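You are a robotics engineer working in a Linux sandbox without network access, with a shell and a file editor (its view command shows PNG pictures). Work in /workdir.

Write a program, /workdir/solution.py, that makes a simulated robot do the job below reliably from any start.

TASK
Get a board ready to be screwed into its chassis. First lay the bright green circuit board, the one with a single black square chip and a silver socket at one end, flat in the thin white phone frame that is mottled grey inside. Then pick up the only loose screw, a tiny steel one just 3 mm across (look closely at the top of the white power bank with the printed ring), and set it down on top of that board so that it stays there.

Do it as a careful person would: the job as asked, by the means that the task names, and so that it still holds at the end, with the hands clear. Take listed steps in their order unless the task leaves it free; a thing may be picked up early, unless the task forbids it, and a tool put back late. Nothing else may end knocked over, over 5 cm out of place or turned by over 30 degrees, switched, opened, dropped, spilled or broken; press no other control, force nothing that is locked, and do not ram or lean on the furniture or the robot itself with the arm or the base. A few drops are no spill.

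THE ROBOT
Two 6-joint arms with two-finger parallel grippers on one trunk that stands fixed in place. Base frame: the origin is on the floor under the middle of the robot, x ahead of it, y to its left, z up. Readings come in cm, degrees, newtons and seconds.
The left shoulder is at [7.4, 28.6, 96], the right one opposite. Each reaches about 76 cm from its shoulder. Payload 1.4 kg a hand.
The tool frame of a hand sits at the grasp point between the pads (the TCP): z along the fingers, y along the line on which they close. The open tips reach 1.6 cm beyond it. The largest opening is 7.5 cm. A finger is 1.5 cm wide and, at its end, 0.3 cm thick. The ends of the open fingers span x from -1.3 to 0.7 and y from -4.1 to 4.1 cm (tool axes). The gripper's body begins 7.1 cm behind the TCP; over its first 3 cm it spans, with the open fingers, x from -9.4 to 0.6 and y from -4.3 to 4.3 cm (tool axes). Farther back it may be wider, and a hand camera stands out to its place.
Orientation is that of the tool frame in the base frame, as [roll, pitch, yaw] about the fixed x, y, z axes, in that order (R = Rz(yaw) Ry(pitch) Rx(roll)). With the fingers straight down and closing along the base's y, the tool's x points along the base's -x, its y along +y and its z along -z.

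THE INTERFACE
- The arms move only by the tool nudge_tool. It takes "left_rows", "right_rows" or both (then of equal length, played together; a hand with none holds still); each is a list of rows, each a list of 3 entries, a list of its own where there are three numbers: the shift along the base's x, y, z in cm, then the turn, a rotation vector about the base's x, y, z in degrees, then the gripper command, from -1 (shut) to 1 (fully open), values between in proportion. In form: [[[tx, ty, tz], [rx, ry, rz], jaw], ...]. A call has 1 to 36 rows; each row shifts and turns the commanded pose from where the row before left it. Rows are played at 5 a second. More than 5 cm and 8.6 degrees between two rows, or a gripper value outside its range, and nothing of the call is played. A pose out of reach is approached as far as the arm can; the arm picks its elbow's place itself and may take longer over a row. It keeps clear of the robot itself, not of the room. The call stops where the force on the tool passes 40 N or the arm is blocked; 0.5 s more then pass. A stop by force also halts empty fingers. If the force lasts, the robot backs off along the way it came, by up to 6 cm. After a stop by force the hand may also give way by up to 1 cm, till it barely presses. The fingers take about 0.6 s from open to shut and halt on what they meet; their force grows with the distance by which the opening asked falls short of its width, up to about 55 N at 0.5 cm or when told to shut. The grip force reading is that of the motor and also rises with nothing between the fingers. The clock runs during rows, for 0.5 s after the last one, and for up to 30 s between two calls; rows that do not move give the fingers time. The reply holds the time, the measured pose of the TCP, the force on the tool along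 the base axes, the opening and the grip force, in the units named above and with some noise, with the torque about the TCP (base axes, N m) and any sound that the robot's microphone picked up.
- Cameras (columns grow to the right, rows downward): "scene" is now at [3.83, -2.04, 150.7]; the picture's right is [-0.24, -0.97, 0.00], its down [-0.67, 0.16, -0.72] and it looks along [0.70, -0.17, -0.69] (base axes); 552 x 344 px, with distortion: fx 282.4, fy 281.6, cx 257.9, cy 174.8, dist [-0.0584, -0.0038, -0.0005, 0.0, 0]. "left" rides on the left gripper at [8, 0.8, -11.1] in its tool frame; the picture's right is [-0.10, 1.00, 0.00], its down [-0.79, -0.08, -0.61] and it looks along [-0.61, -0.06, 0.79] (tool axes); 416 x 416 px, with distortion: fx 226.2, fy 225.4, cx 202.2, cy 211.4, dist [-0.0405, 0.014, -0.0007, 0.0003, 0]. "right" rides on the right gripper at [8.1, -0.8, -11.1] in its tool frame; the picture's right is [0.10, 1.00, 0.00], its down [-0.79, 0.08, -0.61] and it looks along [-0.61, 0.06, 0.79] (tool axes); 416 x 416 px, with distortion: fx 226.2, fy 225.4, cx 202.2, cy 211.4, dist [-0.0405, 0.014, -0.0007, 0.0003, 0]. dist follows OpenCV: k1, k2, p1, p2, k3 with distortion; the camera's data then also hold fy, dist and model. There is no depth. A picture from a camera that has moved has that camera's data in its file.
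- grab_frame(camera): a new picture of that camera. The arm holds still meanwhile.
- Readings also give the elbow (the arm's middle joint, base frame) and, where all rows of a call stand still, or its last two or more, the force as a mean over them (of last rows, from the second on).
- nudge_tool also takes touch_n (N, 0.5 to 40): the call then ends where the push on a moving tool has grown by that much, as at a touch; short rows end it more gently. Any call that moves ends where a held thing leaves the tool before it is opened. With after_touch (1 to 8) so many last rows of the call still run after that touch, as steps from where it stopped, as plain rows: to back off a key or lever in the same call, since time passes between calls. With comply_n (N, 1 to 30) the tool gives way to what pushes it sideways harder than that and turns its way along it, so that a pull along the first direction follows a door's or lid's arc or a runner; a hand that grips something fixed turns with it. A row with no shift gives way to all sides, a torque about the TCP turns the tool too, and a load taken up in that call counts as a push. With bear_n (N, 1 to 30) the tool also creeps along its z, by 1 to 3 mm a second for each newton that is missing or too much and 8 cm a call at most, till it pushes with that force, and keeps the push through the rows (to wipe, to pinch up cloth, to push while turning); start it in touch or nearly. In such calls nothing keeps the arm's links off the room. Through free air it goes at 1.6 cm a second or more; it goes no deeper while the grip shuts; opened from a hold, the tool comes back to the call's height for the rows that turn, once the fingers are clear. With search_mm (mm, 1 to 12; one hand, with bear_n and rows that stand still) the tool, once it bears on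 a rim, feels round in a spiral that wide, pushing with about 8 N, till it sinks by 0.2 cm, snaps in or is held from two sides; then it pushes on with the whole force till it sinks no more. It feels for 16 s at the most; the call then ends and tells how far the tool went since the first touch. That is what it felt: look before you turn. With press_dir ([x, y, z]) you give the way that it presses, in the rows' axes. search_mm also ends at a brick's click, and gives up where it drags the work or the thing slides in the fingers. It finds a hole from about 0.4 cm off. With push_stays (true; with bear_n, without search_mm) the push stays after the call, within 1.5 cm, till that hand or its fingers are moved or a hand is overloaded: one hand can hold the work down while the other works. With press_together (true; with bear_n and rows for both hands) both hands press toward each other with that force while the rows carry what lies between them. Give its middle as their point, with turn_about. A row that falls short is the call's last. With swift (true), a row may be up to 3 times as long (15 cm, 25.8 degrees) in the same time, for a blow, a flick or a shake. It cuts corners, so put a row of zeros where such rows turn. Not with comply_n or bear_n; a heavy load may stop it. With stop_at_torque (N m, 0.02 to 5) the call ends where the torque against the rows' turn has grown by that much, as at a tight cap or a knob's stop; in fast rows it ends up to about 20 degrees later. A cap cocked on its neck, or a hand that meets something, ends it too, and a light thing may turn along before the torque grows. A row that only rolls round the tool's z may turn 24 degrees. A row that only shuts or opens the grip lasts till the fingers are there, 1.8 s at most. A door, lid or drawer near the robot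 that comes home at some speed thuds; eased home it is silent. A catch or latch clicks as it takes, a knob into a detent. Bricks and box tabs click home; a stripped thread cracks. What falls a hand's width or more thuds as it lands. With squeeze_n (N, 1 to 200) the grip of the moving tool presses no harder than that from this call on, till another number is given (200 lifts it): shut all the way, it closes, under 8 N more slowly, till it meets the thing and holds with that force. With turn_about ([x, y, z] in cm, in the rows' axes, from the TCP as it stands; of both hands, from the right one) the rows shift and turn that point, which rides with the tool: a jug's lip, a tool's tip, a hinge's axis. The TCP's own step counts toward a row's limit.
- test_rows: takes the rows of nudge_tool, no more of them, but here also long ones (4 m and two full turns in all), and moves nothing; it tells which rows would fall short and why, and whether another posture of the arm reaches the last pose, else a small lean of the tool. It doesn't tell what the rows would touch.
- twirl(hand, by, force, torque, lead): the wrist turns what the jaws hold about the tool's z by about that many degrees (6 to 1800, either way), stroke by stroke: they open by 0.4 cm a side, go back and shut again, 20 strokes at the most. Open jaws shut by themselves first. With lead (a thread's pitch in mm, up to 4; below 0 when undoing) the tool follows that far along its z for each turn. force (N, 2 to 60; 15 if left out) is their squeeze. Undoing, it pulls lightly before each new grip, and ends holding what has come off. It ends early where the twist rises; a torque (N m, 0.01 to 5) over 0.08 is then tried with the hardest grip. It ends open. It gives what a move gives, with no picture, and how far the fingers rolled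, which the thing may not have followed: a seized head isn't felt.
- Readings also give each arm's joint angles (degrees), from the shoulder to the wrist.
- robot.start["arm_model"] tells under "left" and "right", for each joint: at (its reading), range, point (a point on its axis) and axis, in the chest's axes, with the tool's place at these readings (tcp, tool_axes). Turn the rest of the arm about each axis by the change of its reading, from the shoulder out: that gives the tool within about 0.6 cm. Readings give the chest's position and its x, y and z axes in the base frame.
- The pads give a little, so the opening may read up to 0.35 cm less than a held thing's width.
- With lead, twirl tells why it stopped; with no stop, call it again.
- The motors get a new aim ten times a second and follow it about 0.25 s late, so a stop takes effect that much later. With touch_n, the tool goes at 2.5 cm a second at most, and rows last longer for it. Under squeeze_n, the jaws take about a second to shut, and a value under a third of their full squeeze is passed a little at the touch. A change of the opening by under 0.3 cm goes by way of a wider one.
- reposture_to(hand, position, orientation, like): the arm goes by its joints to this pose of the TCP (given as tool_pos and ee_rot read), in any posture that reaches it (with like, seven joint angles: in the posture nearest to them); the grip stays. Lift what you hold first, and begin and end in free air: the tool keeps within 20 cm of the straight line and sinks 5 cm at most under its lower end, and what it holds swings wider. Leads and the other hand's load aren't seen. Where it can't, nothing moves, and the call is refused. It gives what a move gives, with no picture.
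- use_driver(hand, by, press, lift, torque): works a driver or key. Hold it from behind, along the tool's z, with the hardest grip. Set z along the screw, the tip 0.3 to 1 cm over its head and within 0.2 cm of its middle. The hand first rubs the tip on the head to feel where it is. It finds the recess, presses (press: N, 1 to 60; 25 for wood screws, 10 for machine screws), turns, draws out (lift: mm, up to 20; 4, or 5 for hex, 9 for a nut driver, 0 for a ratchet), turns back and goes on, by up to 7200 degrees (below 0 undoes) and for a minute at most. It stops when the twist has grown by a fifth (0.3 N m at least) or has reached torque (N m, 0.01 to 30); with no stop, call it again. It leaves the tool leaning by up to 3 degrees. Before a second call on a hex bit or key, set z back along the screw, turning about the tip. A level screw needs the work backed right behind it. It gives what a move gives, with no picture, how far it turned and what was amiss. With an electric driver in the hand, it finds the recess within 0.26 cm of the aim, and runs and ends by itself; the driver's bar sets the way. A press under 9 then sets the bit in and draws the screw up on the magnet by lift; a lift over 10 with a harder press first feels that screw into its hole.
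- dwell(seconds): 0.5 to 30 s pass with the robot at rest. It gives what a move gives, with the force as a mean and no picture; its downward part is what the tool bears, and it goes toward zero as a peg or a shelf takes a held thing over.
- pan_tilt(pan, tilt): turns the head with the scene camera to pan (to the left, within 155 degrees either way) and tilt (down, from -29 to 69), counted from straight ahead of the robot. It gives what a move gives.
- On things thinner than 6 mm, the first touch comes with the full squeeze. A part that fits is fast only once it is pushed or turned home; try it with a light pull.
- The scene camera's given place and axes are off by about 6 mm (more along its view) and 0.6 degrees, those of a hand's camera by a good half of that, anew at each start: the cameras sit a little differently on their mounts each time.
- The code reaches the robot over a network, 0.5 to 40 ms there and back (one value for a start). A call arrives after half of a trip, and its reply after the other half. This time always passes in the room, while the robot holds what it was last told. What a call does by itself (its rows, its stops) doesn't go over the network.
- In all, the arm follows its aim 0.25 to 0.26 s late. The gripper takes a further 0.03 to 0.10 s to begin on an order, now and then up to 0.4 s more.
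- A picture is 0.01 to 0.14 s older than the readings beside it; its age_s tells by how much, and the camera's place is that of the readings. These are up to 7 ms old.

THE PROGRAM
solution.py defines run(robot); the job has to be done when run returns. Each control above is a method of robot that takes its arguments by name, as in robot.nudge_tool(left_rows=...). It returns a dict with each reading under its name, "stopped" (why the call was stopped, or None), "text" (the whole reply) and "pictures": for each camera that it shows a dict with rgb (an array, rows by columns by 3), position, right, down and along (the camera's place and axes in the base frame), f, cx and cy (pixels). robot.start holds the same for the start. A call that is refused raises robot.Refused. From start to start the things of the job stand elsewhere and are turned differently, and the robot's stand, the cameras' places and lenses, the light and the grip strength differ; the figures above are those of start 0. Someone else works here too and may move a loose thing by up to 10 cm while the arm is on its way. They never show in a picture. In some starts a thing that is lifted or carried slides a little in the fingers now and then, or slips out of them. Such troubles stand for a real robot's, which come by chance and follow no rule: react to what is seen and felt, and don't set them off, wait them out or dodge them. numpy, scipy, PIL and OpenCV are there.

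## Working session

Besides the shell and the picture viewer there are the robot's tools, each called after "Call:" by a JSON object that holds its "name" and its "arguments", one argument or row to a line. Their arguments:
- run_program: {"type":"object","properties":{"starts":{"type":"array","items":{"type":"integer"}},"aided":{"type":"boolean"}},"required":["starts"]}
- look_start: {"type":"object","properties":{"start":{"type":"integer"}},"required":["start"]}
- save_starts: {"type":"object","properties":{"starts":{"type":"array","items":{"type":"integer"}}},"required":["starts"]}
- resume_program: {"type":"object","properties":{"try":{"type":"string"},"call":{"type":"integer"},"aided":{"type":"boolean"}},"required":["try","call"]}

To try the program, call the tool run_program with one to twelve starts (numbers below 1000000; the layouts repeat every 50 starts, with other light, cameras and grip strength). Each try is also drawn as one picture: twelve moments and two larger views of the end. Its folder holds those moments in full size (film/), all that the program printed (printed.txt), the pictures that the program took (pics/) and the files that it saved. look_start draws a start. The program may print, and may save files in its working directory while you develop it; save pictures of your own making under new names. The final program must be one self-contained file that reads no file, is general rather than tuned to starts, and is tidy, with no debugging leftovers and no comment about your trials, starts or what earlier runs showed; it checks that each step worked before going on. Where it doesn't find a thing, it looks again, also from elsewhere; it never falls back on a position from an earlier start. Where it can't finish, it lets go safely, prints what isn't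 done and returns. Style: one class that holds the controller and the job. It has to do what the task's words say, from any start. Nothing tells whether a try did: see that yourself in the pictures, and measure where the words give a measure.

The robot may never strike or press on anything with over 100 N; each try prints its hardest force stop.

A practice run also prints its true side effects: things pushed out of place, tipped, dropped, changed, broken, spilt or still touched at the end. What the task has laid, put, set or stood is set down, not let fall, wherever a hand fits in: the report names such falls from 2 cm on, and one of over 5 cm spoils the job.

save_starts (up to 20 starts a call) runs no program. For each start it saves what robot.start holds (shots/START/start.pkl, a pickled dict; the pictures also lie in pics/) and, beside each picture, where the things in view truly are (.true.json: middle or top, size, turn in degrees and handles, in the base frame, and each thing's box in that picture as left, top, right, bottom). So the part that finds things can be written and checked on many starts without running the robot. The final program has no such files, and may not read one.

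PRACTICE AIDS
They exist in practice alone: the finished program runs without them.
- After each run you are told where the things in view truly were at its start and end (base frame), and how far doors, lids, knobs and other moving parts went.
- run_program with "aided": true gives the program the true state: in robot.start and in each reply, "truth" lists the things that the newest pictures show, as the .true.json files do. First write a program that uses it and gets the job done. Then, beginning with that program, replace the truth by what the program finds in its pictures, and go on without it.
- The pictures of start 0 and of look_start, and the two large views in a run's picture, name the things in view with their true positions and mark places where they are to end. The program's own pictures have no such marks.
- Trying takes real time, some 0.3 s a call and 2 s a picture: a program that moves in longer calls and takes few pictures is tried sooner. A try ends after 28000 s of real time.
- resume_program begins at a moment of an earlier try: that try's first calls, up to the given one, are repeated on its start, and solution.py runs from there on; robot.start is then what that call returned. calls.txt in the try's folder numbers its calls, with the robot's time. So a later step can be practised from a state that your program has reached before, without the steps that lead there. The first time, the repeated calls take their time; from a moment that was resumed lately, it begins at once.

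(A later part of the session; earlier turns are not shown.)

```bash
cd /workdir && cat src/c_vis.py src/d_find.py
```

```text
    # ------------------------------------------------------------------ pictures

    @staticmethod
    def camera_pose(picture):
        axes = np.array([picture["right"], picture["down"], picture["along"]]).T
        return pose(picture["position"], turn_of(axes))

    @staticmethod
    def project(view, points):
        local = apply(inverse(view.camera), points)
        x, y = (local[..., i] / np.maximum(local[..., 2], 1e-3) for i in (0, 1))
        x, y = np.clip(x, -1.6, 1.6), np.clip(y, -1.6, 1.6)
        lens, r2 = view.lens, x * x + y * y
        k1, k2, p1, p2, k3 = lens["dist"]
        radial = 1 + r2 * (k1 + r2 * (k2 + r2 * k3))
        return np.stack([lens["cx"] + lens["f"] * (x * radial + 2 * p1 * x * y + p2 * (r2 + 2 * x * x)),
                         lens["cy"] + lens["fy"] * (y * radial + p1 * (r2 + 2 * y * y) + 2 * p2 * x * y)], -1)

    @staticmethod
    def sample(image, pixels, mode="constant"):
        return map_coordinates(image, [pixels[..., 1], pixels[..., 0]], order=1, mode=mode)

    def view_of(self, camera, picture):
        """A picture with its camera's true pose and the pixels that the hand itself leaves free."""
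        rgb = picture["rgb"].astype(np.float32)
        view = SimpleNamespace(name=camera, lens=picture, rgb=rgb, camera=self.camera_pose(picture),
                               free=np.ones(rgb.shape[:2], np.float32))
        view.pivot = view.camera[:3, 3]
        smooth = cv2.GaussianBlur(rgb, (0, 0), 0.8)
        view.green = np.clip((smooth[..., 1] - smooth[..., ::2].max(-1)) / (0.12 * smooth[..., 1] + 3), 0, 1)
        view.brown = cv2.dilate((smooth[..., 0] - smooth[..., 2]) / (smooth[..., 0] + 15), np.ones((3, 3)))
        if camera in HANDS:
            arm = self.arms[camera]
            view.hand = self.as_true(camera, view.camera @ inverse(arm.mount))
            view.camera = view.hand @ pose(arm.mount_shift) @ arm.mount
            view.pivot = view.hand[:3, 3]
            for finger in self.finger_outlines(camera):
                self.hide(view, apply(view.hand, finger), 2)
            rack = [[0.6, y, z] for z, ys in ((-6.3, (-7, 0, 7)), (-11, (7, 0, -7))) for y in ys]
            self.hide(view, apply(view.hand, rack), 2)
        return view

    def look(self, camera):
        return self.view_of(camera, self.robot.grab_frame(camera=camera)["pictures"][camera])

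    def hide(self, view, polygon, margin):
        pixels = [np.round(self.project(view, polygon)).astype(np.int32)]
        cv2.fillPoly(view.free, pixels, 0)
        cv2.polylines(view.free, pixels, True, 0, 2 * margin + 1)

    def finger_outlines(self, hand):
        finger = FINGER + [0, self.state[hand + "_opening"] / 2, 0]
        return finger, finger * [1, -1, 1]

    def find_edges(self, view, points, directions, strength, reach):
        """Across each point of an outline, the subpixel place where strength(profile) peaks."""
        pixels = self.project(view, points)
        along = self.project(view, points + 0.01 * directions) - pixels
        normals = along[:, ::-1] * [1, -1] / (np.linalg.norm(along, axis=1, keepdims=True) + 1e-12)
        steps = np.arange(-reach - 1, reach + 1.01, 0.25)
        lines = pixels[:, None] + normals[:, None] * steps[:, None]
        profile = np.stack([self.sample(view.rgb[..., i], lines) for i in range(3)], -1)
        jump = strength(profile[:, :-8], profile[:, 8:], np.stack([lines[:, :-8], lines[:, 8:]]))
        steps = steps[4:-4]
        peak = jump.max(1)
        weight = np.clip(jump - peak[:, None] / 2, 0, None) * (np.abs(steps - steps[jump.argmax(1), None]) < 2.5)
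        offsets = (weight * steps).sum(1) / (weight.sum(1) + 1e-9)
        return pixels + normals * offsets[:, None], normals, peak

    def calibrate_mount(self, hand, picture):
        """Find how the camera sits on the hand from where it sees the open fingers."""
        arm = self.arms[hand]
        points, directions = [], []
        for finger in self.finger_outlines(hand):
            for a, b in zip(finger[:-1], finger[1:]):
                for share in np.arange(0.1, 1, 0.2):
                    points.append(a + share * (b - a))
                    directions.append(b - a)
        points, directions = np.array(points), np.array(directions)
        view = SimpleNamespace(lens=picture, rgb=cv2.GaussianBlur(picture["rgb"].astype(np.float32), (0, 0), 0.7))

        def contrast(inner, outer, _):
            change = inner - outer
            return np.hypot(change.mean(-1), 2.5 * (change[..., 0] - change[..., 2]))

        def misses(shift):
            view.camera = pose(shift) @ arm.mount
            return ((self.project(view, points) - edges) * normals).sum(1)[peak > 14]

        best = np.inf
        for across in ((0, 0, 0), (0.4, 0, 0.3), (-0.4, 0, -0.3), (0, 0.4, 0), (0, -0.4, 0)):
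            shift = np.array(across, float)
            for reach in (8, 5, 3, 3):
                view.camera = pose(shift) @ arm.mount
                edges, normals, peak = self.find_edges(view, points, directions, contrast, reach)
                shift = least_squares(lambda s: np.r_[misses(s), s], shift, loss="cauchy", f_scale=0.5).x
            cost = -np.exp(-misses(shift) ** 2).sum()
            if cost < best:
                best, arm.mount_shift = cost, shift

    @staticmethod
    def rim_of(thing, height=0.0):
        corners = np.array([[1, 1], [-1, 1], [-1, -1], [1, -1]]) * [thing.length / 2, thing.width / 2]
        return np.c_[corners, np.full(4, height)]

    def fit_outline(self, view, thing, guess, slack=(2.0, 0.5), reaches=(8, 4, 2, 2)):
        """Fit a thing's pose to its outline; slack is how far its tilt and height may differ from the guess."""
        corners = self.rim_of(thing)
        points, directions = [], []
        for a, b in zip(corners, np.roll(corners, -1, 0)):
            length = np.linalg.norm(b - a)
            for distance in np.linspace(thing.corner, length - thing.corner, 24):
                points.append(a + (b - a) * distance / length)
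                directions.append((b - a) / length)
        points, directions = np.array(points), np.array(directions)
        inside = self.project(view, apply(guess, 0.6 * points + [0, 0, thing.height]))
        green = np.median(self.sample(view.rgb[..., 1], inside, "nearest"))
        tint = np.percentile(self.sample(view.brown, inside, "nearest"), 35)

        def step_out(outer, inner, lines):
            if thing is BOARD:
                jump = (inner - outer) @ [-1, 1, 0] / (0.07 * green + 3)
            else:
                wood = np.percentile(outer[..., 0], 20, axis=1, keepdims=True)
                jump = (inner - outer) @ [-0.6, 0, 1] / (0.1 * wood + 2)
                jump = jump * (self.sample(view.brown, 1.5 * lines[0] - 0.5 * lines[1]) > tint + 0.09)
                white = inner.min(-1)
                rim = (white - outer.min(-1)) / 10 * (white / white.max(1, keepdims=True).clip(1)) ** 5
                jump = np.where(faces_camera[:, None] & (reach < 9), rim, jump)
            return np.where((self.sample(view.free, lines) > 0.99).all(0), jump, 0)

        def moved(change):
            return pose(change[3:]) @ about(view.pivot, change[:3]) @ guess

        def misses(change):
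            return ((self.project(view, apply(moved(change), points)) - edges) * normals).sum(1)

        change = np.zeros(6)
        for reach in reaches:
            eye = apply(inverse(moved(change)), view.camera[:3, 3])
            faces_camera = np.cross(eye - points, directions)[:, 2] > 0
            points[:, 2] = np.where(faces_camera & (thing is BOARD), 0, thing.height)
            edges, normals, peak = self.find_edges(view, apply(moved(change), points),
                                                   directions @ moved(change)[:3, :3].T, step_out, reach)
            found = peak > 1
            if found.sum() < 12:
                return None
            prior = 0.8 / np.array([slack[0], slack[0], 60, 30, 30, slack[1]])
            fit = least_squares(lambda c: np.r_[misses(c)[found], c * prior], change,
                                loss="soft_l1" if reach > 2 else "cauchy", f_scale=0.5)
            change = fit.x
        pixels = self.project(view, apply(moved(change), points))
        visible = self.sample(cv2.erode(view.free, np.ones((5, 5))), pixels) > 0.99
        if thing is not BOARD:
            visible &= self.sample(view.green, pixels) < 0.9
        good = found & visible & (np.abs(misses(change)) < 1.0)
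        return SimpleNamespace(pose=moved(change), support=good.sum() / max(visible.sum(), 1), seen=good.mean(),
                               sides=good.reshape(4, -1).sum(1), edges=edges[good],
                               strain=np.abs(change[[0, 1, 5]] / [slack[0], slack[0], slack[1]]).max())

    def guess_places(self, view, thing, centre, radius, base, count=4):
        """The likeliest poses of a thing, from a picture redrawn as seen from straight above."""
        cell = 0.35
        steps = np.arange(-radius - thing.length / 2, radius + thing.length / 2, cell)
        x, y = np.meshgrid(centre[0] + steps, centre[1] + steps)
        pixels = self.project(view, np.stack([x, y, np.full_like(x, base + thing.height / 2)], -1))
        known = self.sample(view.free, pixels) > 0.99
        if known.sum() < 100:
            return []
        rgb = np.stack([self.sample(view.rgb[..., i], pixels) for i in range(3)], -1)
        alike = self.sample(view.green, pixels)
        if thing is not BOARD:
            wood = np.percentile(rgb[..., 2][known], 35)
            pale = np.clip((rgb.min(-1) / (wood + 1) - 1.25) / 0.6, 0, 1)
            alike = np.maximum(pale, alike) if thing is FRAME else pale
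        evidence = np.where(known, alike - 0.5, 0).astype(np.float32)
        span = np.arange(-int(thing.length * 0.6 / cell) - 3, int(thing.length * 0.6 / cell) + 4) * cell
        u, v = np.meshgrid(span, span)
        yaws, scores = np.arange(0, 180, 6), []
        for yaw in np.radians(yaws):
            outside = np.maximum(np.abs(u * np.cos(yaw) + v * np.sin(yaw)) - thing.length / 2,
                                 np.abs(v * np.cos(yaw) - u * np.sin(yaw)) - thing.width / 2)
            inner, ring = outside < -0.2, (outside > 0.3) & (outside < 1.5)
            kernel = (inner / inner.sum() - ring / ring.sum()).astype(np.float32)
            scores.append(cv2.filter2D(evidence, -1, kernel, borderType=cv2.BORDER_CONSTANT))
        score, yaw = np.max(scores, 0), yaws[np.argmax(scores, 0)]
        score[np.hypot(x - centre[0], y - centre[1]) > radius] = 0
        guesses = []
        while len(guesses) < count and score.max() > 0.3:
            best = np.unravel_index(score.argmax(), score.shape)
            guesses.append((score[best], pose((x[best], y[best], base), (0, 0, yaw[best]))))
            score[np.hypot(x - x[best], y - y[best]) < 4] = 0
        return guesses

    # ------------------------------------------------------------------ finding things

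    def survey(self):
        """With both hands out of the way, note where the head camera sees the three things."""
        for hand in HANDS:
            self.park(hand)
        self.places.pop(BOARD.name, None)
        for pan, tilt in ((-4, 54), (-25, 60), (18, 60), (-4, 42)):
            self.state = self.robot.pan_tilt(pan=pan, tilt=tilt)
            view = self.look("scene")
            for thing in (BANK, FRAME, BOARD):
                ranked = []
                for score, guess in self.guess_places(view, thing, (52, -4), 42, BENCH_HEIGHT):
                    view.pivot = guess[:3, 3]
                    fit = self.fit_outline(view, thing, guess, (0.3, 0.3), (3, 2, 2))
                    if score > 0.6 and fit and fit.support > 0.78 and (fit.strain < 15 or thing is BOARD):
                        ranked.append((score + fit.support - fit.strain / 200, guess[:3, 3], yaw_of(fit.pose)))
                if ranked:
                    _, position, yaw = max(ranked, key=lambda entry: entry[0])
                    self.places[thing.name] = pose(position, (0, 0, yaw))
                    if thing is BOARD:
                        self.places[BOARD.name] = self.socket_ahead(view, self.places[BOARD.name])
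                    if thing is BANK:
                        self.hide(view, apply(self.places[BANK.name], self.rim_of(BANK, 1.0)), 0)
            missing = [thing.name for thing in (BANK, FRAME, BOARD) if thing.name not in self.places]
            if not missing:
                return
        require(False, "not found on the bench: " + ", ".join(missing))

    def best_fit(self, view, thing, guess, slack, radius=13.0):
        """The best fit of a thing's outline at or around a guess, or None."""
        others = self.guess_places(view, thing, guess[:2, 3], radius, guess[2, 3], 2) if radius else []
        rival = FRAME if thing is BANK else BANK
        guesses = [guess] + [other @ pose(turn=(0, 0, 180 * round((yaw_of(guess) - yaw_of(other)) / 180)))
                             for _, other in others
                             if distance_outside(rival, self.places[rival.name], other[:3, 3]) > 0]
        fits = [self.fit_outline(view, thing, each, slack, reaches)
                for each in guesses for reaches in ((5, 3, 2, 2), (24, 14, 8, 5, 3, 2))]

        def credible(fit):
            if np.linalg.norm((fit.pose - guess)[:3, 3]) < 0.7 and fit.strain < 1.5:
                return fit.support > 0.5 and fit.seen > 0.2
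            return fit.support > 0.75 and fit.seen > 0.3 and fit.strain < 4 and (fit.sides > 4).sum() >= 3

        fits = [fit for fit in fits if fit and credible(fit)]
        return max(fits, key=lambda fit: fit.seen + fit.support - 0.03 * fit.strain, default=None)

    def spot(self, view, thing, radius=13.0):
        """Find a flat-lying thing in a hand's picture, and learn from it how the hand truly stands."""
        arm = self.arms[view.name]
        last = self.places[thing.name]
        known = any(np.linalg.norm(place - view.pivot) < 10 for place, _ in arm.errors)
        fit = self.best_fit(view, thing, raised(last, BENCH_HEIGHT - last[2, 3]),
                            (1.5, 0.5) if known else (4.0, 1.2), radius)
        require(fit, f"the {view.name} hand's camera doesn't find the {thing.name}")
        tilt = np.degrees(np.cross(fit.pose[:3, 2], [0, 0, 1]))
        levelling = about(view.pivot, tilt)
        sag = BENCH_HEIGHT - (levelling @ fit.pose)[2, 3]
        levelling = raised(levelling, sag)
        error = self.error_near(view.name, view.pivot) + np.r_[tilt, sag]
        view.camera, view.hand = levelling @ view.camera, levelling @ view.hand
        view.pivot = view.hand[:3, 3]
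        arm.errors = [entry for entry in arm.errors if np.linalg.norm(entry[0] - view.pivot) > 9]
        arm.errors.append((view.pivot, error))
        place = levelling @ fit.pose
        self.shift_thing(thing, pose(place[:3, 3], (0, 0, yaw_of(place))))
        return self.places[thing.name]

    def shift_thing(self, thing, place):
        """Note a thing's new place; what lies on it goes along."""
        last = self.places[thing.name]
        if thing is self.support:
            self.screw = apply(place @ inverse(last), self.screw)
        if thing is FRAME and distance_outside(FRAME, last, self.places[BOARD.name][:3, 3]) < 0:
            self.places[BOARD.name] = place @ inverse(last) @ self.places[BOARD.name]
        self.places[thing.name] = place

    def viewpoint(self, hand, point, yaw=None, least_lean=18):
        """A pose within reach that has the point well in view, a little way ahead of the fingers."""
        bearing = self.bearing(hand, point)
        for facing in (bearing if yaw is None else yaw, bearing):
            for lean in range(least_lean, 52, 4):
                target = hand_pose(point, facing, lean) @ pose((-1.5, 0, -8))
                if self.reaches(hand, target, 7):
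                    return target
        require(False, f"the {hand} hand can't get a view there")

    def inspect(self, hand, thing, yaw=None, least_lean=14):
        """Take a good look at a thing from above, moving again if it isn't where it was thought to be."""
        self.park(other_hand(hand))
        for turn in (0, 0, 25, -25):
            point = np.r_[self.places[thing.name][:2, 3], BENCH_HEIGHT + thing.height]
            facing = (self.bearing(hand, point) if yaw is None else yaw) + turn
            self.travel(hand, self.viewpoint(hand, point, facing, least_lean))
            view = self.look(hand)
            with suppress(RuntimeError):
                if np.linalg.norm(self.spot(view, thing)[:2, 3] - point[:2]) < 2.5:
                    return view
        require(False, f"the {hand} hand's camera doesn't find the {thing.name}")
```

```bash
cd /workdir && cat src/e_board.py src/g_job.py src/dev.py
```

```text
    # ------------------------------------------------------------------ the board

    def socket_ahead(self, view, board):
        """The board's pose, turned so that its x axis points from the black chip to the socket."""
        patch = np.array(CHIP) + list(itertools.product(np.linspace(-0.5, 0.5, 5), np.linspace(-0.5, 0.5, 5), [0]))
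        return min([board, board @ pose(turn=(0, 0, 180))],
                   key=lambda end: np.median(self.sample(view.rgb[..., 1], self.project(view, apply(end, patch)))))

    def board_grips(self):
        """The ways to hold the board, by its long edges or by its socket, with the hand's pose in its axes."""
        def grip(hand, width, cost):
            cost += 0.3 * lean + 0.12 * max(0, lean - 30) ** 2
            return SimpleNamespace(name=BOARD.name, squeeze=15, pose=hand, width=width, parting=width + 1.4, cost=cost)

        for lean, yaw in itertools.product(range(6, 43, 6), (0, 180)):
            yield grip(resting_pose(SOCKET.foot, yaw + 90, lean), SOCKET.length, 0)
            yield grip(resting_pose(SOCKET.foot, yaw, lean), SOCKET.width, 12)
            for along in (0, -3):
                hand = pose(turn=(0, 0, yaw)) @ resting_pose((along, 0, 0), 0, lean)
                tips = apply(self.places[BOARD.name] @ hand, [[0, -3.9, 0], [0, 3.9, 0]])
                if all(distance_outside(other, self.places[other.name], tips).min() > 1 for other in (FRAME, BANK)):
                    yield grip(hand, BOARD.width, abs(along))

    def seat(self, flip, along, roll=0, pitch=0):
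        """The board's pose in the frame; if tilted, it stands on one edge there, ready to be laid down."""
        flat = self.places[FRAME.name] @ pose((0, 0, FRAME.height), (0, 0, flip)) @ pose((along, 0, 0))
        edge = (np.sign(pitch) * BOARD.length / 2, -np.sign(roll) * BOARD.width / 2, 0)
        return flat @ about(edge, (roll, pitch, 0))

    def strain(self, hand, target, margin):
        """How awkward a pose is: more so with a stretched elbow, infinitely when out of reach."""
        angles = self.solve(hand, self.as_read(hand, target), margin)
        if angles is None or -target[2, 2] < np.cos(np.radians(STEEPEST_LEAN)):
            return np.inf
        return 0.5 * max(0, 50 - angles[2])

    def easiest_seat(self, hand, grip, margin, worst=np.inf):
        """The cost and the terms of the flattest, most central seat that the hand reaches with this grip."""
        tilts = {(roll, 0) for roll in range(-24, 25, 4)} | {(0, pitch) for pitch in range(-12, 13, 4)}
        options = sorted((abs(roll) + 1.3 * abs(pitch) + 3 * abs(along), flip, along, roll, pitch)
                         for flip in (0, 180) for along in (0, -1.2, 1.2) for roll, pitch in tilts)
        best = None
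        for cost, *terms in options:
            if cost < worst:
                cost += self.strain(hand, self.seat(*terms) @ grip, margin)
                if cost < worst:
                    worst, best = cost, terms
        return worst, best

    def plan_board(self, hands):
        """Choose the hand and the grip that both pick the board up and lay it in the frame."""
        best, plan = 80, None
        for grip, hand in itertools.product(sorted(self.board_grips(), key=lambda grip: grip.cost), hands):
            if grip.cost < best:
                cost = grip.cost + self.strain(hand, self.places[BOARD.name] @ grip.pose, 4)
                rest, terms = self.easiest_seat(hand, grip.pose, 5, best - cost)
                if terms:
                    best, plan = cost + rest, (hand, grip)
        require(plan, "no grip both picks the board up and reaches the frame")
        return plan

    def sight_board(self, view):
        """The loose board's pose; where it touches the frame, it need not lie level."""
        board = self.places[BOARD.name]
        points = list(itertools.product(np.linspace(-4.5, 4.5, 7), np.linspace(-3, 3, 5), [0]))
        if distance_outside(FRAME, self.places[FRAME.name], apply(board, points)).min() > 0.8:
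            return self.spot(view, BOARD)
        fit = self.best_fit(view, BOARD, board, (6.0, 0.5))
        require(fit, f"the {view.name} hand's camera doesn't find the board at the frame")
        self.places[BOARD.name] = fit.pose
        return fit.pose

    def pick_board(self, hand, grip):
        """Close in on the board by sight till the fingers straddle the right spot, and lift it."""
        def sight():
            return self.sight_board(self.look(hand)) @ grip.pose

        self.set_jaw(hand, min(grip.width + 2.2, WIDEST_OPENING))
        target = self.approach(hand, self.places[BOARD.name] @ grip.pose, (7, 3), sight)
        self.land(hand, target, (0.7 if grip.width == BOARD.width else 0.35, 0.6), 0.5, sight)
        self.grasp(hand, grip)

    def held_board(self, view, grip):
        """The grip, put right for any slide that the camera sees; a droop evens out as the board is set down."""
        fit = self.best_fit(view, BOARD, view.hand @ inverse(grip), (6.0, 0.4), 0)
        require(self.holds(view.name), "the board is no longer in the hand")
        seen = inverse(fit.pose) @ view.hand if fit else grip
        if seen[2, 3] < grip[2, 3] - 0.15:
            return grip
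        return pose((seen - grip)[:3, 3]) @ about(grip[:3, 3], (0, 0, yaw_of(seen @ inverse(grip)))) @ grip

    def seating_pose(self, hand, grip):
        """The hand's pose that seats the board, and the pose in which the board then lies."""
        terms = self.easiest_seat(hand, grip, 3)[1]
        require(terms, "the frame is out of reach with this grip")
        return self.seat(*terms) @ grip, self.seat(*terms[:2])

    def sight_seat(self, hand, grip):
        """Look at the frame from where the hand will hold the board, which then hides it."""
        def sight():
            self.spot(self.look(hand), FRAME)
            return self.seating_pose(hand, grip)[0]

        self.approach(hand, self.seating_pose(hand, grip)[0], (7, 3), sight)
        self.lift(hand, 4)

    def confirm_frame(self, view):
        """Make sure that the frame is still under the board, unless it has turned up there after such a doubt."""
        place = self.places[FRAME.name]
        fit = self.best_fit(view, FRAME, place, (1.5, 0.5), 0)
        witnesses = self.doubted_places + ([fit.pose] if fit else [])
        if all(np.linalg.norm((witness - place)[:2, 3]) > 2 for witness in witnesses):
            self.doubted_places.append(place)
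            require(False, "the frame is no longer where it was")

    def place_board(self, hand, grip):
        """Carry the board over the frame, see how it sits in the fingers, set it down and let go."""
        self.travel(hand, self.above(hand, self.seating_pose(hand, grip)[0], 2.5))
        view = self.look(hand)
        self.confirm_frame(view)
        target, self.places[BOARD.name] = self.seating_pose(hand, self.held_board(view, grip))
        self.land(hand, target, (0.3, 0.3), 0.05)
        self.release(hand)

    def board_is_seated(self):
        """Whether the board lies flat on the frame's floor and within its outline."""
        centre = self.places[BOARD.name][:3, 3]
        if distance_outside(FRAME, self.places[FRAME.name], centre) > 0.5:
            return False
        view = self.inspect(self.bare_view.name if self.bare_view else self.nearer_hand(centre), FRAME)
        board, eye = self.sight_board(view), view.camera[:3, 3]
        ray = board[:3, 3] - eye
        board[:3, 3] = eye + ray * (BENCH_HEIGHT + FRAME.height - eye[2]) / ray[2]
        self.board_view, view.board = view, board
        overhang = distance_outside(FRAME, self.places[FRAME.name], apply(board, self.rim_of(BOARD))).max()
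        return overhang < 0.15 and board[2, 2] > np.cos(np.radians(4))

    def lay_board(self):
        self.survey()
        if not self.board_is_seated():
            hand = self.plan_board(HANDS)[0]
            self.inspect(hand, FRAME)
            grip = self.plan_board([hand])[1]
            self.sight_seat(hand, grip.pose)
            self.pick_board(hand, grip)
            self.place_board(hand, grip.pose)
            require(self.board_is_seated(), "the board doesn't lie flat within the frame")


    # ------------------------------------------------------------------ the job

    def get_ready(self):
        """Learn how each camera sits and what each gripper reads when it is shut on nothing."""
        for hand in HANDS:
            self.calibrate_mount(hand, self.robot.start["pictures"][hand])
            self.set_jaw(hand, 0, squeeze_n=SCREW.squeeze)
            self.arms[hand].shut_reading = self.state[hand + "_opening"]
            self.set_jaw(hand, WIDEST_OPENING)

    def let_go(self):
        """Put whatever a hand still holds back where it was taken from, and lift the hands off the work."""
        for hand, arm in self.arms.items():
            self.rise(hand)
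            if self.holds(hand):
                self.travel(hand, self.above(hand, arm.taken_at, 3))
                self.land(hand, arm.taken_at, (1.5, 1.5), 0.1)
                self.release(hand)
            arm.load = None

    def withdraw(self):
        self.let_go()
        for hand in HANDS:
            self.park(hand)

    def attempt(self, steps, tries):
        """Carry out steps in order, starting afresh whenever a check fails; tells how many are done."""
        for _ in range(tries):
            done = 0
            try:
                self.let_go()
                for step in steps:
                    step()
                    done += 1
                break
            except (RuntimeError, self.robot.Refused) as trouble:
                print(f"Starting afresh: {trouble}.")
        return done

    def run(self):
        self.attempt([self.get_ready], 3)
        done = self.attempt([self.lay_board, self.set_screw], 20)
        for part in ("the board isn't laid in the frame", "the screw isn't set on the board")[done:]:
            print(f"Not done: {part}.")
        self.attempt([self.withdraw], 3)


import pickle,builtins,copy,traceback,time
_out=open('out.txt','w')
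def print(*a): builtins.print(*a,file=_out,flush=True)
np.set_printoptions(precision=2,suppress=True,linewidth=200)
class Dev(Job):
    log=[]; truth={}
    def say(s,h,tag=''):
        L=s.state; a=s.arms[h]; r=s.reading(h); w=s.where(h)
        print('   ',tag,h[0],'true',w[:3,3],'lag',(r-a.aim)[:3,3],np.round(turn_of(r@inverse(a.aim)),1),'F',L.get(h+'_mean force',L[h+'_ft_force']),'op',L[h+'_opening'],L[h+'_finger_force'],L['stopped'] or '',L['clock'])
    def look(s,c):
        r=s.robot.grab_frame(camera=c); s.truth={t['name']:t for t in r.get('truth',[])}
        arms={h:copy.deepcopy(vars(a)) for h,a in s.arms.items()}
        s.log.append(dict(cam=c,pic=r['pictures'][c],state={k:v for k,v in s.state.items() if k not in('pictures','text')},truth=s.truth,arms=arms,places=dict(s.places),screw=s.screw,support=s.support and s.support.name))
        print('  look#%d'%(len(s.log)-1),c,'t=%.0f'%s.state['clock'],' '.join('%s%s/%s/%s'%(n.split()[-1],t['centre'],t.get('yaw'),t.get('tilt')) for n,t in s.truth.items() if n in('charging board','tiny loose screw')))
        return s.view_of(c,r['pictures'][c])
    def spot(s,view,thing,*a,**k):
        f=super().spot(view,thing,*a,**k); p=s.places[thing.name]
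        print('    spot',thing.name,p[:3,3],'%.1f'%yaw_of(p),'err',s.error_near(view.name,view.pivot),'q',s.joint_angles(view.name))
        return f
    def survey(s,*a):
        super().survey(*a); print('survey',{k:(v[:3,3],round(yaw_of(v))) for k,v in s.places.items()})
    def plan_board(s,*a):
        t=time.process_time(); p=super().plan_board(*a); g=p[1].pose; print('plan',p[0],'w',p[1].width,g[:3,3],'face %.0f lean %.0f'%(np.degrees(np.arctan2(-g[0,1],g[1,1])),np.degrees(np.arccos(-g[2,2]))),'%.1fs'%(time.process_time()-t)); return p
    def easiest_seat(s,h,g,m,*a):
        r=super().easiest_seat(h,g,m,*a)
        if not a: print('    seat',r,'grip',g[:3,3],turn_of(g@pose(turn=(0,180,0))))
        return r
    def land(s,h,T,*a,**k):
        a=list(a)
        if len(a)>2:
            sg=a[2]
            def sg2():
                nonlocal T
                T=sg(); print('    sighted miss',apply(inverse(T),s.where(h)[:3,3])); return T
            a[2]=sg2
        super().land(h,T,*a,**k); w=s.where(h); s.say(h,'landed miss %s %s'%((w-T)[:3,3],np.round(turn_of(w@inverse(T)),1)))
    def touch_down(s,h,floor):
        s.say(h,'poised'); s.trace=[]; 
        try: super().touch_down(h,floor)
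        finally: print('    trace z-floor/aim-floor',' '.join('%.2f/%.2f'%(z-floor,a-floor) for z,a in s.trace)); s.trace=None
        s.say(h,'down')
    trace=None
    def board_is_seated(s):
        r=super().board_is_seated(); m=inverse(s.places['frame'])@s.places['board']; print('    seated',r,m[:3,3],yaw_of(m)); return r
    def play(s,h,*a,**k):
        try: super().play(h,*a,**k)
        finally:
            if s.trace is not None: s.trace.append((s.reading(h)[2,3],s.arms[h].aim[2,3]))
            x=[l for l in s.state['text'].splitlines() if not l.startswith(('left_','right_','clock','chest','head','left joints','right joints','truth'))]
            if x: print('    TEXT',str(x)[:300])
    def set_jaw(s,h,o,**k):
        super().set_jaw(h,o,**k); s.say(h,'jaw %.1f'%o)
    def plan_screw(s):
        t=time.process_time(); p=super().plan_screw(); print('PLAN',p[0],p[1].name,p[2:],'%.1fs'%(time.process_time()-t)); return p
    def find_screw(s):
        super().find_screw(); print('FOUND',s.screw,s.support and s.support.name)
    def peaks(s,tag,r):
        P,S=r; S=S.copy(); o=[]
        for k in range(3):
            i=np.unravel_index(S.argmax(),S.shape); o.append('%.1f@%s'%(S[i],np.round(P[i][:2],1))); S[np.linalg.norm(P-P[i],axis=-1)<.8]=0
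        print('    specks',tag,*o); return r
    def specks_on_bank(s,*a): return s.peaks('bank',super().specks_on_bank(*a))
    def specks_on_bench(s,*a): return s.peaks('wood',super().specks_on_bench(*a))
    def specks_on_board(s): return s.peaks('board',super().specks_on_board())
    def pick_screw(s,h,l):
        r=super().pick_screw(h,l); s.say(h,'PICKED lean %d'%r); return r
    def dump(s): pickle.dump(s.log,open('log.pkl','wb'))
def guarded(robot,body,cls=None):
    j=(cls or Dev)(robot)
    try: body(j)
    except Exception: print(traceback.format_exc())
    finally: j.dump()
```

```bash
cd /workdir && cat src/f_screw.py; cat /tmp/t5.py; cat tools/res.py tools/ed.py tools/fin.py
```

```text
    # ------------------------------------------------------------------ seeing the screw

    def chart(self, view, place, length, width):
        """A picture redrawn as seen from straight above, on a level patch around a pose."""
        x, y = np.meshgrid(np.arange(-length / 2, length / 2, CELL), np.arange(-width / 2, width / 2, CELL))
        points = apply(place, np.stack([x, y, 0 * x], -1))
        pixels = self.project(view, points).astype(np.float32)
        rgb = cv2.remap(view.rgb, pixels, None, cv2.INTER_CUBIC).clip(0)
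        red, green, blue = np.log(rgb + 20).transpose(2, 0, 1)
        return SimpleNamespace(points=points, rgb=rgb, red=red, green=green, blue=blue,
                               known=self.sample(view.free, pixels) > 0.99)

    @staticmethod
    def marks(image, known, fine=0.09, coarse=0.4):
        """What stands out from its surroundings at about the screw's size."""
        sharp, soft = (blur(image * known, sigma) / (blur(known, sigma) + 1e-6) for sigma in (fine, coarse))
        return (sharp - soft) * known

    def specks_on_bank(self, view):
        """How like the screw each spot is: darker than the case but warmer than its print, or a flaw in the display."""
        bank = self.places[BANK.name]
        chart = self.chart(view, raised(bank, BANK.height + SCREW.height / 2), BANK.length + 1, BANK.width + 1)
        known = chart.known & (distance_outside(BANK, bank, chart.points) < 0)
        for corner in apply(bank, BUTTON_CORNERS):
            known &= np.linalg.norm(chart.points - corner, axis=-1) > 1.1
        require(known.mean() > 0.1, "the power bank is out of view")
        shade = blur(chart.green * known, 0.1)
        black = known & (blur(chart.green, 0.15) < np.median(shade[known]) - 1.3)
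        dim = chart.green * known < grow(shade, 0.75) - 0.45
        white = ~grow(~known | black | (blur(dim, 0.4) > 0.35), 0.25)
        warm, dark = self.marks(chart.red - chart.blue, white), -self.marks(chart.green, white)
        score = warm - dark * (warm * dark).sum() / (dark * dark).sum()
        score = score / (1.48 * np.median(np.abs(score[white]))) * np.clip(dark / 0.15, 0, 1)
        score = score - 0.6 * around(score, 0.75).clip(0)
        level = np.where(grow(~known, 0.3), 1, chart.rgb.mean(-1) / np.median(chart.rgb[white]))
        flaw = np.abs(blur(level - median_filter(level, (round(0.85 / CELL), 1)), 0.08))
        strip = cv2.erode(black.astype(np.uint8), np.ones((round(1.5 / CELL), round(0.4 / CELL))))
        display = (cv2.dilate(strip, np.ones((round(2.1 / CELL), round(1.6 / CELL)))) > 0) & ~grow(~known, 0.65)
        return chart.points, np.where(display, 70 * flaw, score)

    def specks_on_bench(self, view, centre, radius):
        """How like the screw each spot is: paler than the plain brown wood all round it."""
        chart = self.chart(view, pose((*centre[:2], BENCH_HEIGHT + SCREW.height / 4)), 2 * radius, 2 * radius)
        clear, rays = ~grow(~chart.known, 0.5), view.camera[:3, 3] - chart.points
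        for thing, share in itertools.product((BANK, FRAME), (0, 0.5, 1)):
            crossings = chart.points + rays * share * thing.height / rays[..., 2:]
            clear &= distance_outside(thing, self.places[thing.name], crossings) > 0.3
        require(clear.mean() > 0.1, "the bench is out of view")
        warm, pale = blur(chart.red - chart.blue, 0.15), blur(chart.blue, 0.08)
        foreign = (np.abs(warm / np.median(warm[clear]) - 1) > 0.5) & clear
        plain = clear & (around(foreign, 0.75) == 0) & (blur(foreign, 1.0) < 0.1)
        plain &= np.abs(chart.points - centre)[..., :2].max(-1) < radius - 0.7
        return chart.points, 50 * (pale - around(pale, 0.6)) * plain

    def specks_on_board(self):
        """How like the screw each spot of the board is: paler than before the screw was touched."""
        images, known = [], True
        for view in (self.bare_view, self.board_view):
            chart = self.chart(view, raised(view.board, BOARD.height), BOARD.length, BOARD.width)
            known &= chart.known & (distance_outside(BOARD, view.board, chart.points) < -0.25)
            images.append(chart.red - chart.green / 2)
        before, after = (self.marks(image, known, 0.11, 0.6) for image in images)
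        warp = np.eye(2, 3, dtype=np.float32)
        with suppress(cv2.error):
            warp = cv2.findTransformECC(after, before, warp, cv2.MOTION_AFFINE)[1]
        before = cv2.warpAffine(before, warp, before.shape[::-1], flags=cv2.INTER_LINEAR | cv2.WARP_INVERSE_MAP)
        return chart.points, 40 * (after - 1.3 * grow(before, 0.1).clip(0)) * ~grow(~known, 0.1)

    def orient(self, view, *things):
        """Correct a view by those of these things that it shows well enough."""
        for thing in things:
            with suppress(RuntimeError):
                self.spot(view, thing, radius=0)
        return view

    def search_bank(self, along):
        bank = self.places[BANK.name]
        hand, facing = self.nearer_hand(bank[:3, 3]), wrap(yaw_of(bank) - 90, 180)
        self.inspect(hand, BANK, facing, 18)
        ahead = apply(pose(self.places[BANK.name][:3, 3], (0, 0, facing)), (5, along, BANK.height + 3))
        self.travel(hand, resting_pose(ahead, facing + 2 * along, 34))
        return BANK, *self.specks_on_bank(self.orient(self.look(hand), BANK))

    def search_board(self, _):
        require(self.board_is_seated(), "the board has left its seat")
        return BOARD, *self.specks_on_board()

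    def search_bench(self, point):
        hand = self.nearer_hand(point)
        self.park(other_hand(hand))
        self.travel(hand, self.viewpoint(hand, point))
        return None, *self.specks_on_bench(self.orient(self.look(hand), BANK, FRAME), point, 7.5)

    def find_screw(self):
        """Search outward from where the screw was last, till a speck leaves no doubt; else take the likeliest."""
        def gap(thing, point):
            return distance_outside(thing, self.places[thing.name], point)

        last = self.screw if self.bare_view else self.places[BANK.name][:3, 3]
        searches = [(gap(BANK, last) + abs(along) / 10, self.search_bank, along) for along in (0, -5, 5)]
        if self.bare_view:
            searches.append((gap(FRAME, last), self.search_board, None))
        for step in itertools.product(range(-33, 34, 11), repeat=2):
            point = np.r_[last[:2] + step, BENCH_HEIGHT]
            if min(np.hypot(*step), gap(BANK, point) + 5, gap(FRAME, point) + 5) < 16:
                searches.append((np.hypot(*step) + 1, self.search_bench, point))
        best, found = 6, None
        for _, search, where in sorted(searches, key=lambda entry: entry[0]):
            with suppress(RuntimeError):
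                support, points, score = search(where)
                for miss in self.misses:
                    score = score * np.where(np.linalg.norm((points - miss)[..., :2], axis=-1) < 0.7, 0.8, 1)
                if score.max() > best:
                    best, found = score.max(), (points[np.unravel_index(score.argmax(), score.shape)], support)
            if best > 9:
                break
        require(found, "the screw is nowhere to be seen")
        point, self.support = found
        self.screw = np.r_[point[:2], BENCH_HEIGHT + (self.support.height if self.support else 0)]

    def nearest_speck(self, view, radius):
        """The likeliest speck within this radius of the screw's last place, and its score."""
        if self.support:
            points, score = self.specks_on_bank(self.orient(view, BANK))
        else:
            points, score = self.specks_on_bench(self.orient(view, BANK, FRAME), self.screw, 5)
        distance = np.linalg.norm((points - self.screw)[..., :2], axis=-1)
        score = score * (0.5 + 0.5 * np.exp(-distance ** 2 / 0.8)) * (distance < radius)
        return points[np.unravel_index(score.argmax(), score.shape)], score.max()

    def sight_screw(self, view, touching):
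        """Find the screw again close to its last place; fingers that touch tell the surface's true height."""
        found, score = self.nearest_speck(view, 3.5)
        require(score > 4, "the screw is no longer where it was")
        self.screw = np.r_[found[:2], self.screw[2]]
        if touching:
            ray = view.camera[:3, 3] - found
            found = found + ray * (apply(view.hand, TIP_CORNERS)[:, 2].min() - self.screw[2]) / ray[2]
        return np.r_[found[:2], self.screw[2]]

    # ------------------------------------------------------------------ moving the screw

    def crowding(self, target):
        """How far the open fingertips intrude on the bank's button or, down on the bench, on the things there."""
        tips = apply(target, list(itertools.product((-0.5, 0.7), np.linspace(-0.6, 0.6, 7) * SCREW.opening, [0])))
        gaps = [np.linalg.norm((tips - corner)[:, :2], axis=1) - 0.8
                for corner in apply(self.places[BANK.name], BUTTON_CORNERS)]
        gaps += [distance_outside(thing, self.places[thing.name], tips) for thing in (BANK, FRAME)
                 if distance_outside(thing, self.places[thing.name], target[:3, 3]) > 0]
        return max(0, 0.4 - np.min(gaps))

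    def stance(self, hand, point, least_lean=8):
        """The easiest way for the fingertips to rest around a point, and its cost."""
        best = SimpleNamespace(cost=np.inf, lean=np.inf)
        if not self.reaches(hand, resting_pose(point, self.bearing(hand, point), STEEPEST_LEAN), 3):
            return best
        for cost, turn, lean in sorted((0.3 * lean + abs(turn) / 10, turn, lean) for turn in range(-90, 91, 15)
                                       for lean in range(max(8, least_lean), STEEPEST_LEAN, 2)):
            yaw = self.bearing(hand, point) + turn
            target = resting_pose(point, yaw, lean)
            cost += 40 * self.crowding(target)
            if cost < best.cost:
                cost += self.strain(hand, target, 3)
                if cost < best.cost:
                    best = SimpleNamespace(cost=cost, yaw=yaw, lean=lean)
        return best

    def relay_spot(self):
        """A free spot on the bench beyond the bank's end, in the bank's axes, that both hands reach with ease."""
        def awkwardness(spot):
            point = apply(self.places[BANK.name], spot)
            gap = min(distance_outside(thing, self.places[thing.name], point) for thing in (BANK, FRAME))
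            return max(self.stretch(hand, point) for hand in HANDS) + 10 * max(0, 4 - gap)

        return min(itertools.product(range(-22, 23, 2), range(-6, 7, 2), [0]), key=awkwardness)

    def plan_screw(self):
        """The hand that takes the screw and where it puts it: on the board, or on the bench for the other hand.

        Fingers that lean far tend to flick the screw away, so a hand that would have to lets the other bring it.
        """
        leans = {hand: self.stance(hand, self.screw).lean for hand in HANDS}
        plans = []
        for hand, (spot, cost) in itertools.product(HANDS, SCREW_SPOTS.items()):
            put = self.stance(hand, apply(self.places[BOARD.name], (*spot, BOARD.height)))
            plans.append((cost + put.cost + 12 * (leans[hand] > 20), hand, (*spot, BOARD.height), put.lean))
        cost, hand, spot, lean = min(plans)
        require(cost < np.inf, "the board is out of reach")
        if leans[hand] > max(20, leans[other_hand(hand)] + 8):
            return other_hand(hand), BANK, self.relay_spot(), 0
        return hand, BOARD, spot, lean

    def pick_screw(self, hand, least_lean):
        """Close in by sight till the fingertips rest on either side of the screw, and lift it."""
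        def sight(touching=False):
            return resting_pose(self.sight_screw(self.look(hand), touching), stance.yaw, stance.lean)

        self.park(other_hand(hand))
        if self.support:
            self.inspect(hand, self.support)
        stance = self.stance(hand, self.screw, least_lean)
        require(stance.cost < np.inf, "the screw is out of reach")
        self.misses.append(self.screw)
        self.set_jaw(hand, SCREW.opening)
        target = self.approach(hand, resting_pose(self.screw, stance.yaw, stance.lean), (3,), sight)
        require(self.crowding(target) < 0.8, "the fingers have no room around the screw")
        self.land(hand, target, (0.2, 0.5), 0.8, lambda: sight(True))
        self.set_jaw(hand, 0.9)
        self.grasp(hand, SCREW)
        if self.gripped_width(hand) < SCREW.width / 2 and self.nearest_speck(self.look(hand), 1.5)[1] > 7:
            self.release(hand)
            require(False, "the screw stayed behind")
        self.misses.pop()
        return stance.lean

    def put_screw(self, hand, thing, spot, least_lean):
        """Carry the screw low over the bench, set the fingertips down on a spot in a thing's axes and let go."""
        def target():
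            return resting_pose(apply(self.places[thing.name], spot), stance.yaw, stance.lean)

        def sight():
            with suppress(RuntimeError):
                self.spot(self.look(hand), FRAME if thing is BOARD else thing)
            return target()

        stance = self.stance(hand, apply(self.places[thing.name], spot), least_lean)
        require(stance.cost < np.inf, "the place for the screw is out of reach")
        self.land(hand, self.approach(hand, target(), (2.5,), sight), (0.6, 0.6), 0.8)
        self.release(hand)

    def move_screw(self):
        hand, thing, spot, lean = self.plan_screw()
        if thing is BOARD and hand != self.board_view.name:
            self.inspect(hand, FRAME)
        self.bare_view = self.bare_view or self.board_view
        lean = self.pick_screw(hand, lean - 28)
        try:
            self.put_screw(hand, thing, spot, lean - 10)
        finally:
            if not self.holds(hand):
                self.screw, self.support = self.where(hand)[:3, 3], None

    def set_screw(self):
        for _ in range(3):
            self.find_screw()
            if self.support is BOARD:
                return
            self.move_screw()
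        require(False, "the screw keeps ending up elsewhere")
def body(j):
    j.run()
    try:
        P=j.screw if j.screw is not None else j.places['board'][:3,3]; h=j.nearer_hand(P); P=np.r_[P[:2],76.8]
        st=j.stance(h,P); j.travel(h,j.above(h,resting_pose(P,st.yaw,st.lean),1.8)); print('FINAL'); j.look(h); j.park(h)
    except Exception as e: print('no final look',e)
def run(robot): guarded(robot,body)
import sys,glob,re,pickle,numpy as np
# res.py runprefix [v]: board pose in the frame, screw in the board's axes (last logged truth), and the main events
for d in sorted(glob.glob(f'/workdir/runs/{sys.argv[1]}_*'),key=lambda d:int(d.split('start')[1])):
    try: L=pickle.load(open(d+'/log.pkl','rb'))
    except Exception: print(d,'no log'); continue
    T={}; when=None
    for i,e in enumerate(L):
        T.update(e['truth'])
        if 'tiny loose screw' in e['truth']: when=i
    def loc(a,b):
        y=np.radians(b['yaw']); v=np.array(a['centre'])-b['centre']; return (v[0]*np.cos(y)+v[1]*np.sin(y),v[1]*np.cos(y)-v[0]*np.sin(y),v[2])
    s=''
    if 'charging board' in T:
        b,f=T['charging board'],T['white phone frame']
        s='board %.1f %.1f %.1f'%loc(b,f)+' yaw %.0f'%((b['yaw']-f['yaw']+90)%180-90)
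        if when is not None: s+=' | screw %.1f %.1f %.1f'%loc(T['tiny loose screw'],b)+' tilt %s at look %d/%d'%(T['tiny loose screw']['tilt'],when,len(L)-1)
    print(d.split('/')[-1],s,'t=%.0f'%L[-1]['state']['clock'])
    o=open(d+'/out.txt').read().splitlines(); ev=[]
    for l in o:
        if re.match(r'^(Starting|Not done|\w*Error|Traceback)',l): ev.append(l.replace('Starting afresh','!')[:90])
        elif len(sys.argv)>2 and l.startswith(('PLAN','FOUND')): ev.append(l)
        elif len(sys.argv)>2 and 'PICKED' in l: ev.append(re.sub(r' true.* op',' op',l).strip())
    print('    '+' | '.join(ev)[:1500]) if ev else 0
def sub(p,old,new,n=1):
    s=open(p).read(); assert s.count(old)>=1,(p,old); open(p,'w').write(s.replace(old,new) if n==0 else s.replace(old,new,n))
def cut(p,a,b,new):
    s=open(p).read(); i=s.index(a); j=s.index(b,i) if b else len(s); open(p,'w').write(s[:i]+new+s[j:])
A,B,C,D,E,F,G=['/workdir/src/'+n for n in ('a_head.py','b_kin.py','c_vis.py','d_find.py','e_board.py','f_screw.py','g_job.py')]
DEV='/workdir/src/dev.py'
import sys; sys.path.insert(0,'/workdir/tools')
from load import *
# fin.py run: the last close look of each try, charted on the frame
ims=[]
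for d in sorted(glob.glob(f'/workdir/runs/{sys.argv[1]}_*'),key=lambda d:int(d.split('start')[1])):
    r=d.split('/')[-1]; L=load(r); j,v=revive(L[-1])
    if v.name=='scene': continue
    j.orient(v,FRAME); c=j.chart(v,raised(j.places['frame'],.8),16,8.5)
    im=cv2.resize(255*(c.rgb/np.percentile(c.rgb,99.5)).clip(0,1)**.8,None,fx=1.15,fy=1.15,interpolation=cv2.INTER_CUBIC)
    cv2.putText(im,r[4:],(3,14),0,.5,(255,255,0),1); ims.append(im)
grid(ims,4)
```

```bash
cd /workdir && ls -d runs/032* && grep -n -B14 -A6 "stopped" runs/032*/out.txt | cut -c1-230 | head -60
```

```text
runs/032_start15
106-    down l true [54.65 23.71 76.48] lag [ 0.21 -0.07  0.58] [-0.1 -0.5 -0.1] F [0.6, 0.3, 1.9] op 3.0 0.2  192.3
107-  look#24 left t=192 board[62.5, -11.8, 76.9]/-98.0/0 screw[54.0, 23.6, 76.1]/-101.0/0
108-    spot power bank [47.45 10.05 76.  ] -92.4 err [-1.56 -0.59  0.    0.39] q [ 7.9 63.  54.4 55.  91.5  0.2]
109-    specks wood 19.2@[54.3 23.6] 1.8@[52.4 19.8] 1.4@[50.1 22.7]
110-    sighted miss [-0.5   0.17 -0.33]
111-    poised l true [54.37 23.6  76.74] lag [-0.37 -0.08 -0.54] [ 0.1  0.8 -0.2] F [4.4, -0.1, -1.2] op 3.0 0.0  200.6
112-    trace z-floor/aim-floor 1.41/0.80 1.16/0.45 1.14/0.10 1.12/-0.25 1.19/0.61
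113-    down l true [54.2  23.6  76.48] lag [ 0.17 -0.06  0.58] [ 0.  -0.6  0. ] F [6.1, -1.3, 2.3] op 3.0 0.1  205.7
114-  look#25 left t=206 board[62.5, -11.8, 76.9]/-98.0/0 screw[54.0, 23.6, 76.1]/-101.0/0
115-    spot power bank [47.45  9.85 76.  ] -92.6 err [-1.   -0.25  0.    0.4 ] q [ 8.1 61.7 57.  53.8 91.5  0.5]
116-    specks wood 17.4@[54.3 23.6] 4.4@[52.3 19.8] 1.3@[53.7 22.8]
117-    sighted miss [-0.04 -0.04 -0.39]
118-    landed miss [-0.02 -0.04  0.4 ] [ 0.5 -0.  -0.1] l true [54.2  23.6  76.48] lag [ 0.17 -0.06  0.58] [ 0.  -0.6  0. ] F [6.1, -1.3, 2.3] op 3.0 0.1  205.7
119-    jaw 0.9 l true [54.18 23.45 76.44] lag [ 0.15 -0.21  0.54] [-0.4 -0.5 -0. ] F [0.55, -0.29, 1.37] op 0.78 0.2  208.3
120:    TEXT ['stopped in row 3 (left hand): the held thing left the tool; the commanded pose is now the measured one']
121:Starting afresh: the left hand stopped: stopped in row 3 (left hand): the held thing left the tool; the commanded pose is now the measured one.
122-    jaw 7.5 l true [27.23 40.05 92.88] lag [ 0.23  0.05 -0.12] [0.  0.2 0.1] F [2.96, 1.03, 0.25] op 7.49 0.0  218.2
123-  look#26 scene t=219 board[62.5, -11.8, 76.9]/-98.0/0 screw[54.0, 23.3, 76.1]/-100.0/0
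124-survey {'power bank': (array([48.45,  9.95, 76.  ]), 90), 'frame': (array([ 63.1 , -11.45,  76.  ]), 82), 'board': (array([ 63.25, -11.65,  76.  ]), -100)}
125-  look#27 right t=226 board[62.5, -11.8, 76.9]/-98.0/0 screw[54.0, 23.3, 76.1]/-100.0/0
126-    spot frame [ 63.01 -11.18  76.  ] 80.8 err [-2.61  2.08  0.   -0.63] q [17.4 57.4 46.5 47.5 88.4  0.2]
127-    seated True [-0.14  0.25  0.6 ] 179.33848721983549
--
239-    poised r true [42.9  -2.57 77.12] lag [-0.06  0.13 -0.16] [-0.6  0.2 -0. ] F [-2.2, -0.9, -0.6] op 2.96 0.1  409.9
240-    trace z-floor/aim-floor 1.14/0.80 1.03/0.45 1.00/0.10 0.98/-0.25 1.01/0.50
241-    down r true [42.56 -2.63 76.29] lag [0.11 0.19 0.51] [ 0.  -0.   0.1] F [-4.7, -3.9, 1.6] op 2.96 0.0  415.0
242-  look#59 right t=415 board[62.5, -11.8, 76.9]/-98.0/0 screw[42.7, -4.2, 76.1]/-160.0/0
243-    specks wood 28.3@[42.4 -3.1] 2.2@[43.5 -5.4] 1.5@[39.  -1.6]
244-    sighted miss [-0.45  0.31 -0.14]
245-    poised r true [42.54 -3.06 76.61] lag [-0.31  0.06 -0.68] [-0.9  0.9 -0.1] F [1.0, 0.6, -1.5] op 2.96 0.1  423.6
246-    trace z-floor/aim-floor 1.18/0.80 1.00/0.45 0.98/0.10 0.95/-0.25 1.00/0.48
247-    down r true [42.43 -2.96 76.28] lag [0.16 0.23 0.52] [-0.1 -0.2  0.1] F [-4.4, -4.7, 1.8] op 2.96 0.1  428.7
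248-  look#60 right t=429 board[62.5, -11.8, 76.9]/-98.0/0
249-    specks wood 30.5@[42.5 -3. ] 0.5@[39.9 -6.3] 0.5@[40.5 -7.4]
250-    sighted miss [-0.03  0.11 -0.2 ]
251-    landed miss [-0.06  0.08  0.2 ] [-0.3  0.2  0.1] r true [42.43 -2.96 76.28] lag [0.16 0.23 0.52] [-0.1 -0.2  0.1] F [-4.4, -4.7, 1.8] op 2.96 0.1  428.7
252-    jaw 0.9 r true [42.6 -2.9 76.3] lag [0.33 0.28 0.54] [-0.1 -0.2 -0.1] F [-1.54, -1.24, 1.72] op 1.13 0.0  431.6
253:    TEXT ['stops so far: 1, the hardest at 40 N', 'stopped in row 2 (right hand): the force on the tool passed its limit at 40 N (the readings are from after the stop); the commanded pose is now the measured one']
254:Starting afresh: the right hand stopped: stopped in row 2 (right hand): the force on the tool passed its limit at 40 N (the readings are from after the stop); the commanded pose is now the measured one.
255-    TEXT ['stops so far: 1, the hardest at 40 N']
256-    TEXT ['stops so far: 1, the hardest at 40 N']
257-    TEXT ['stops so far: 1, the hardest at 40 N']
258-    TEXT ['stops so far: 1, the hardest at 40 N']
259-    jaw 7.5 r true [ 27.   -42.3   92.74] lag [-0.   -0.3  -0.27] [-0.2  0.6  0. ] F [3.77, -2.03, 0.93] op 7.49 0.1  442.9
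260-  look#61 scene t=444 board[62.5, -11.8, 76.9]/-98.0/0
```

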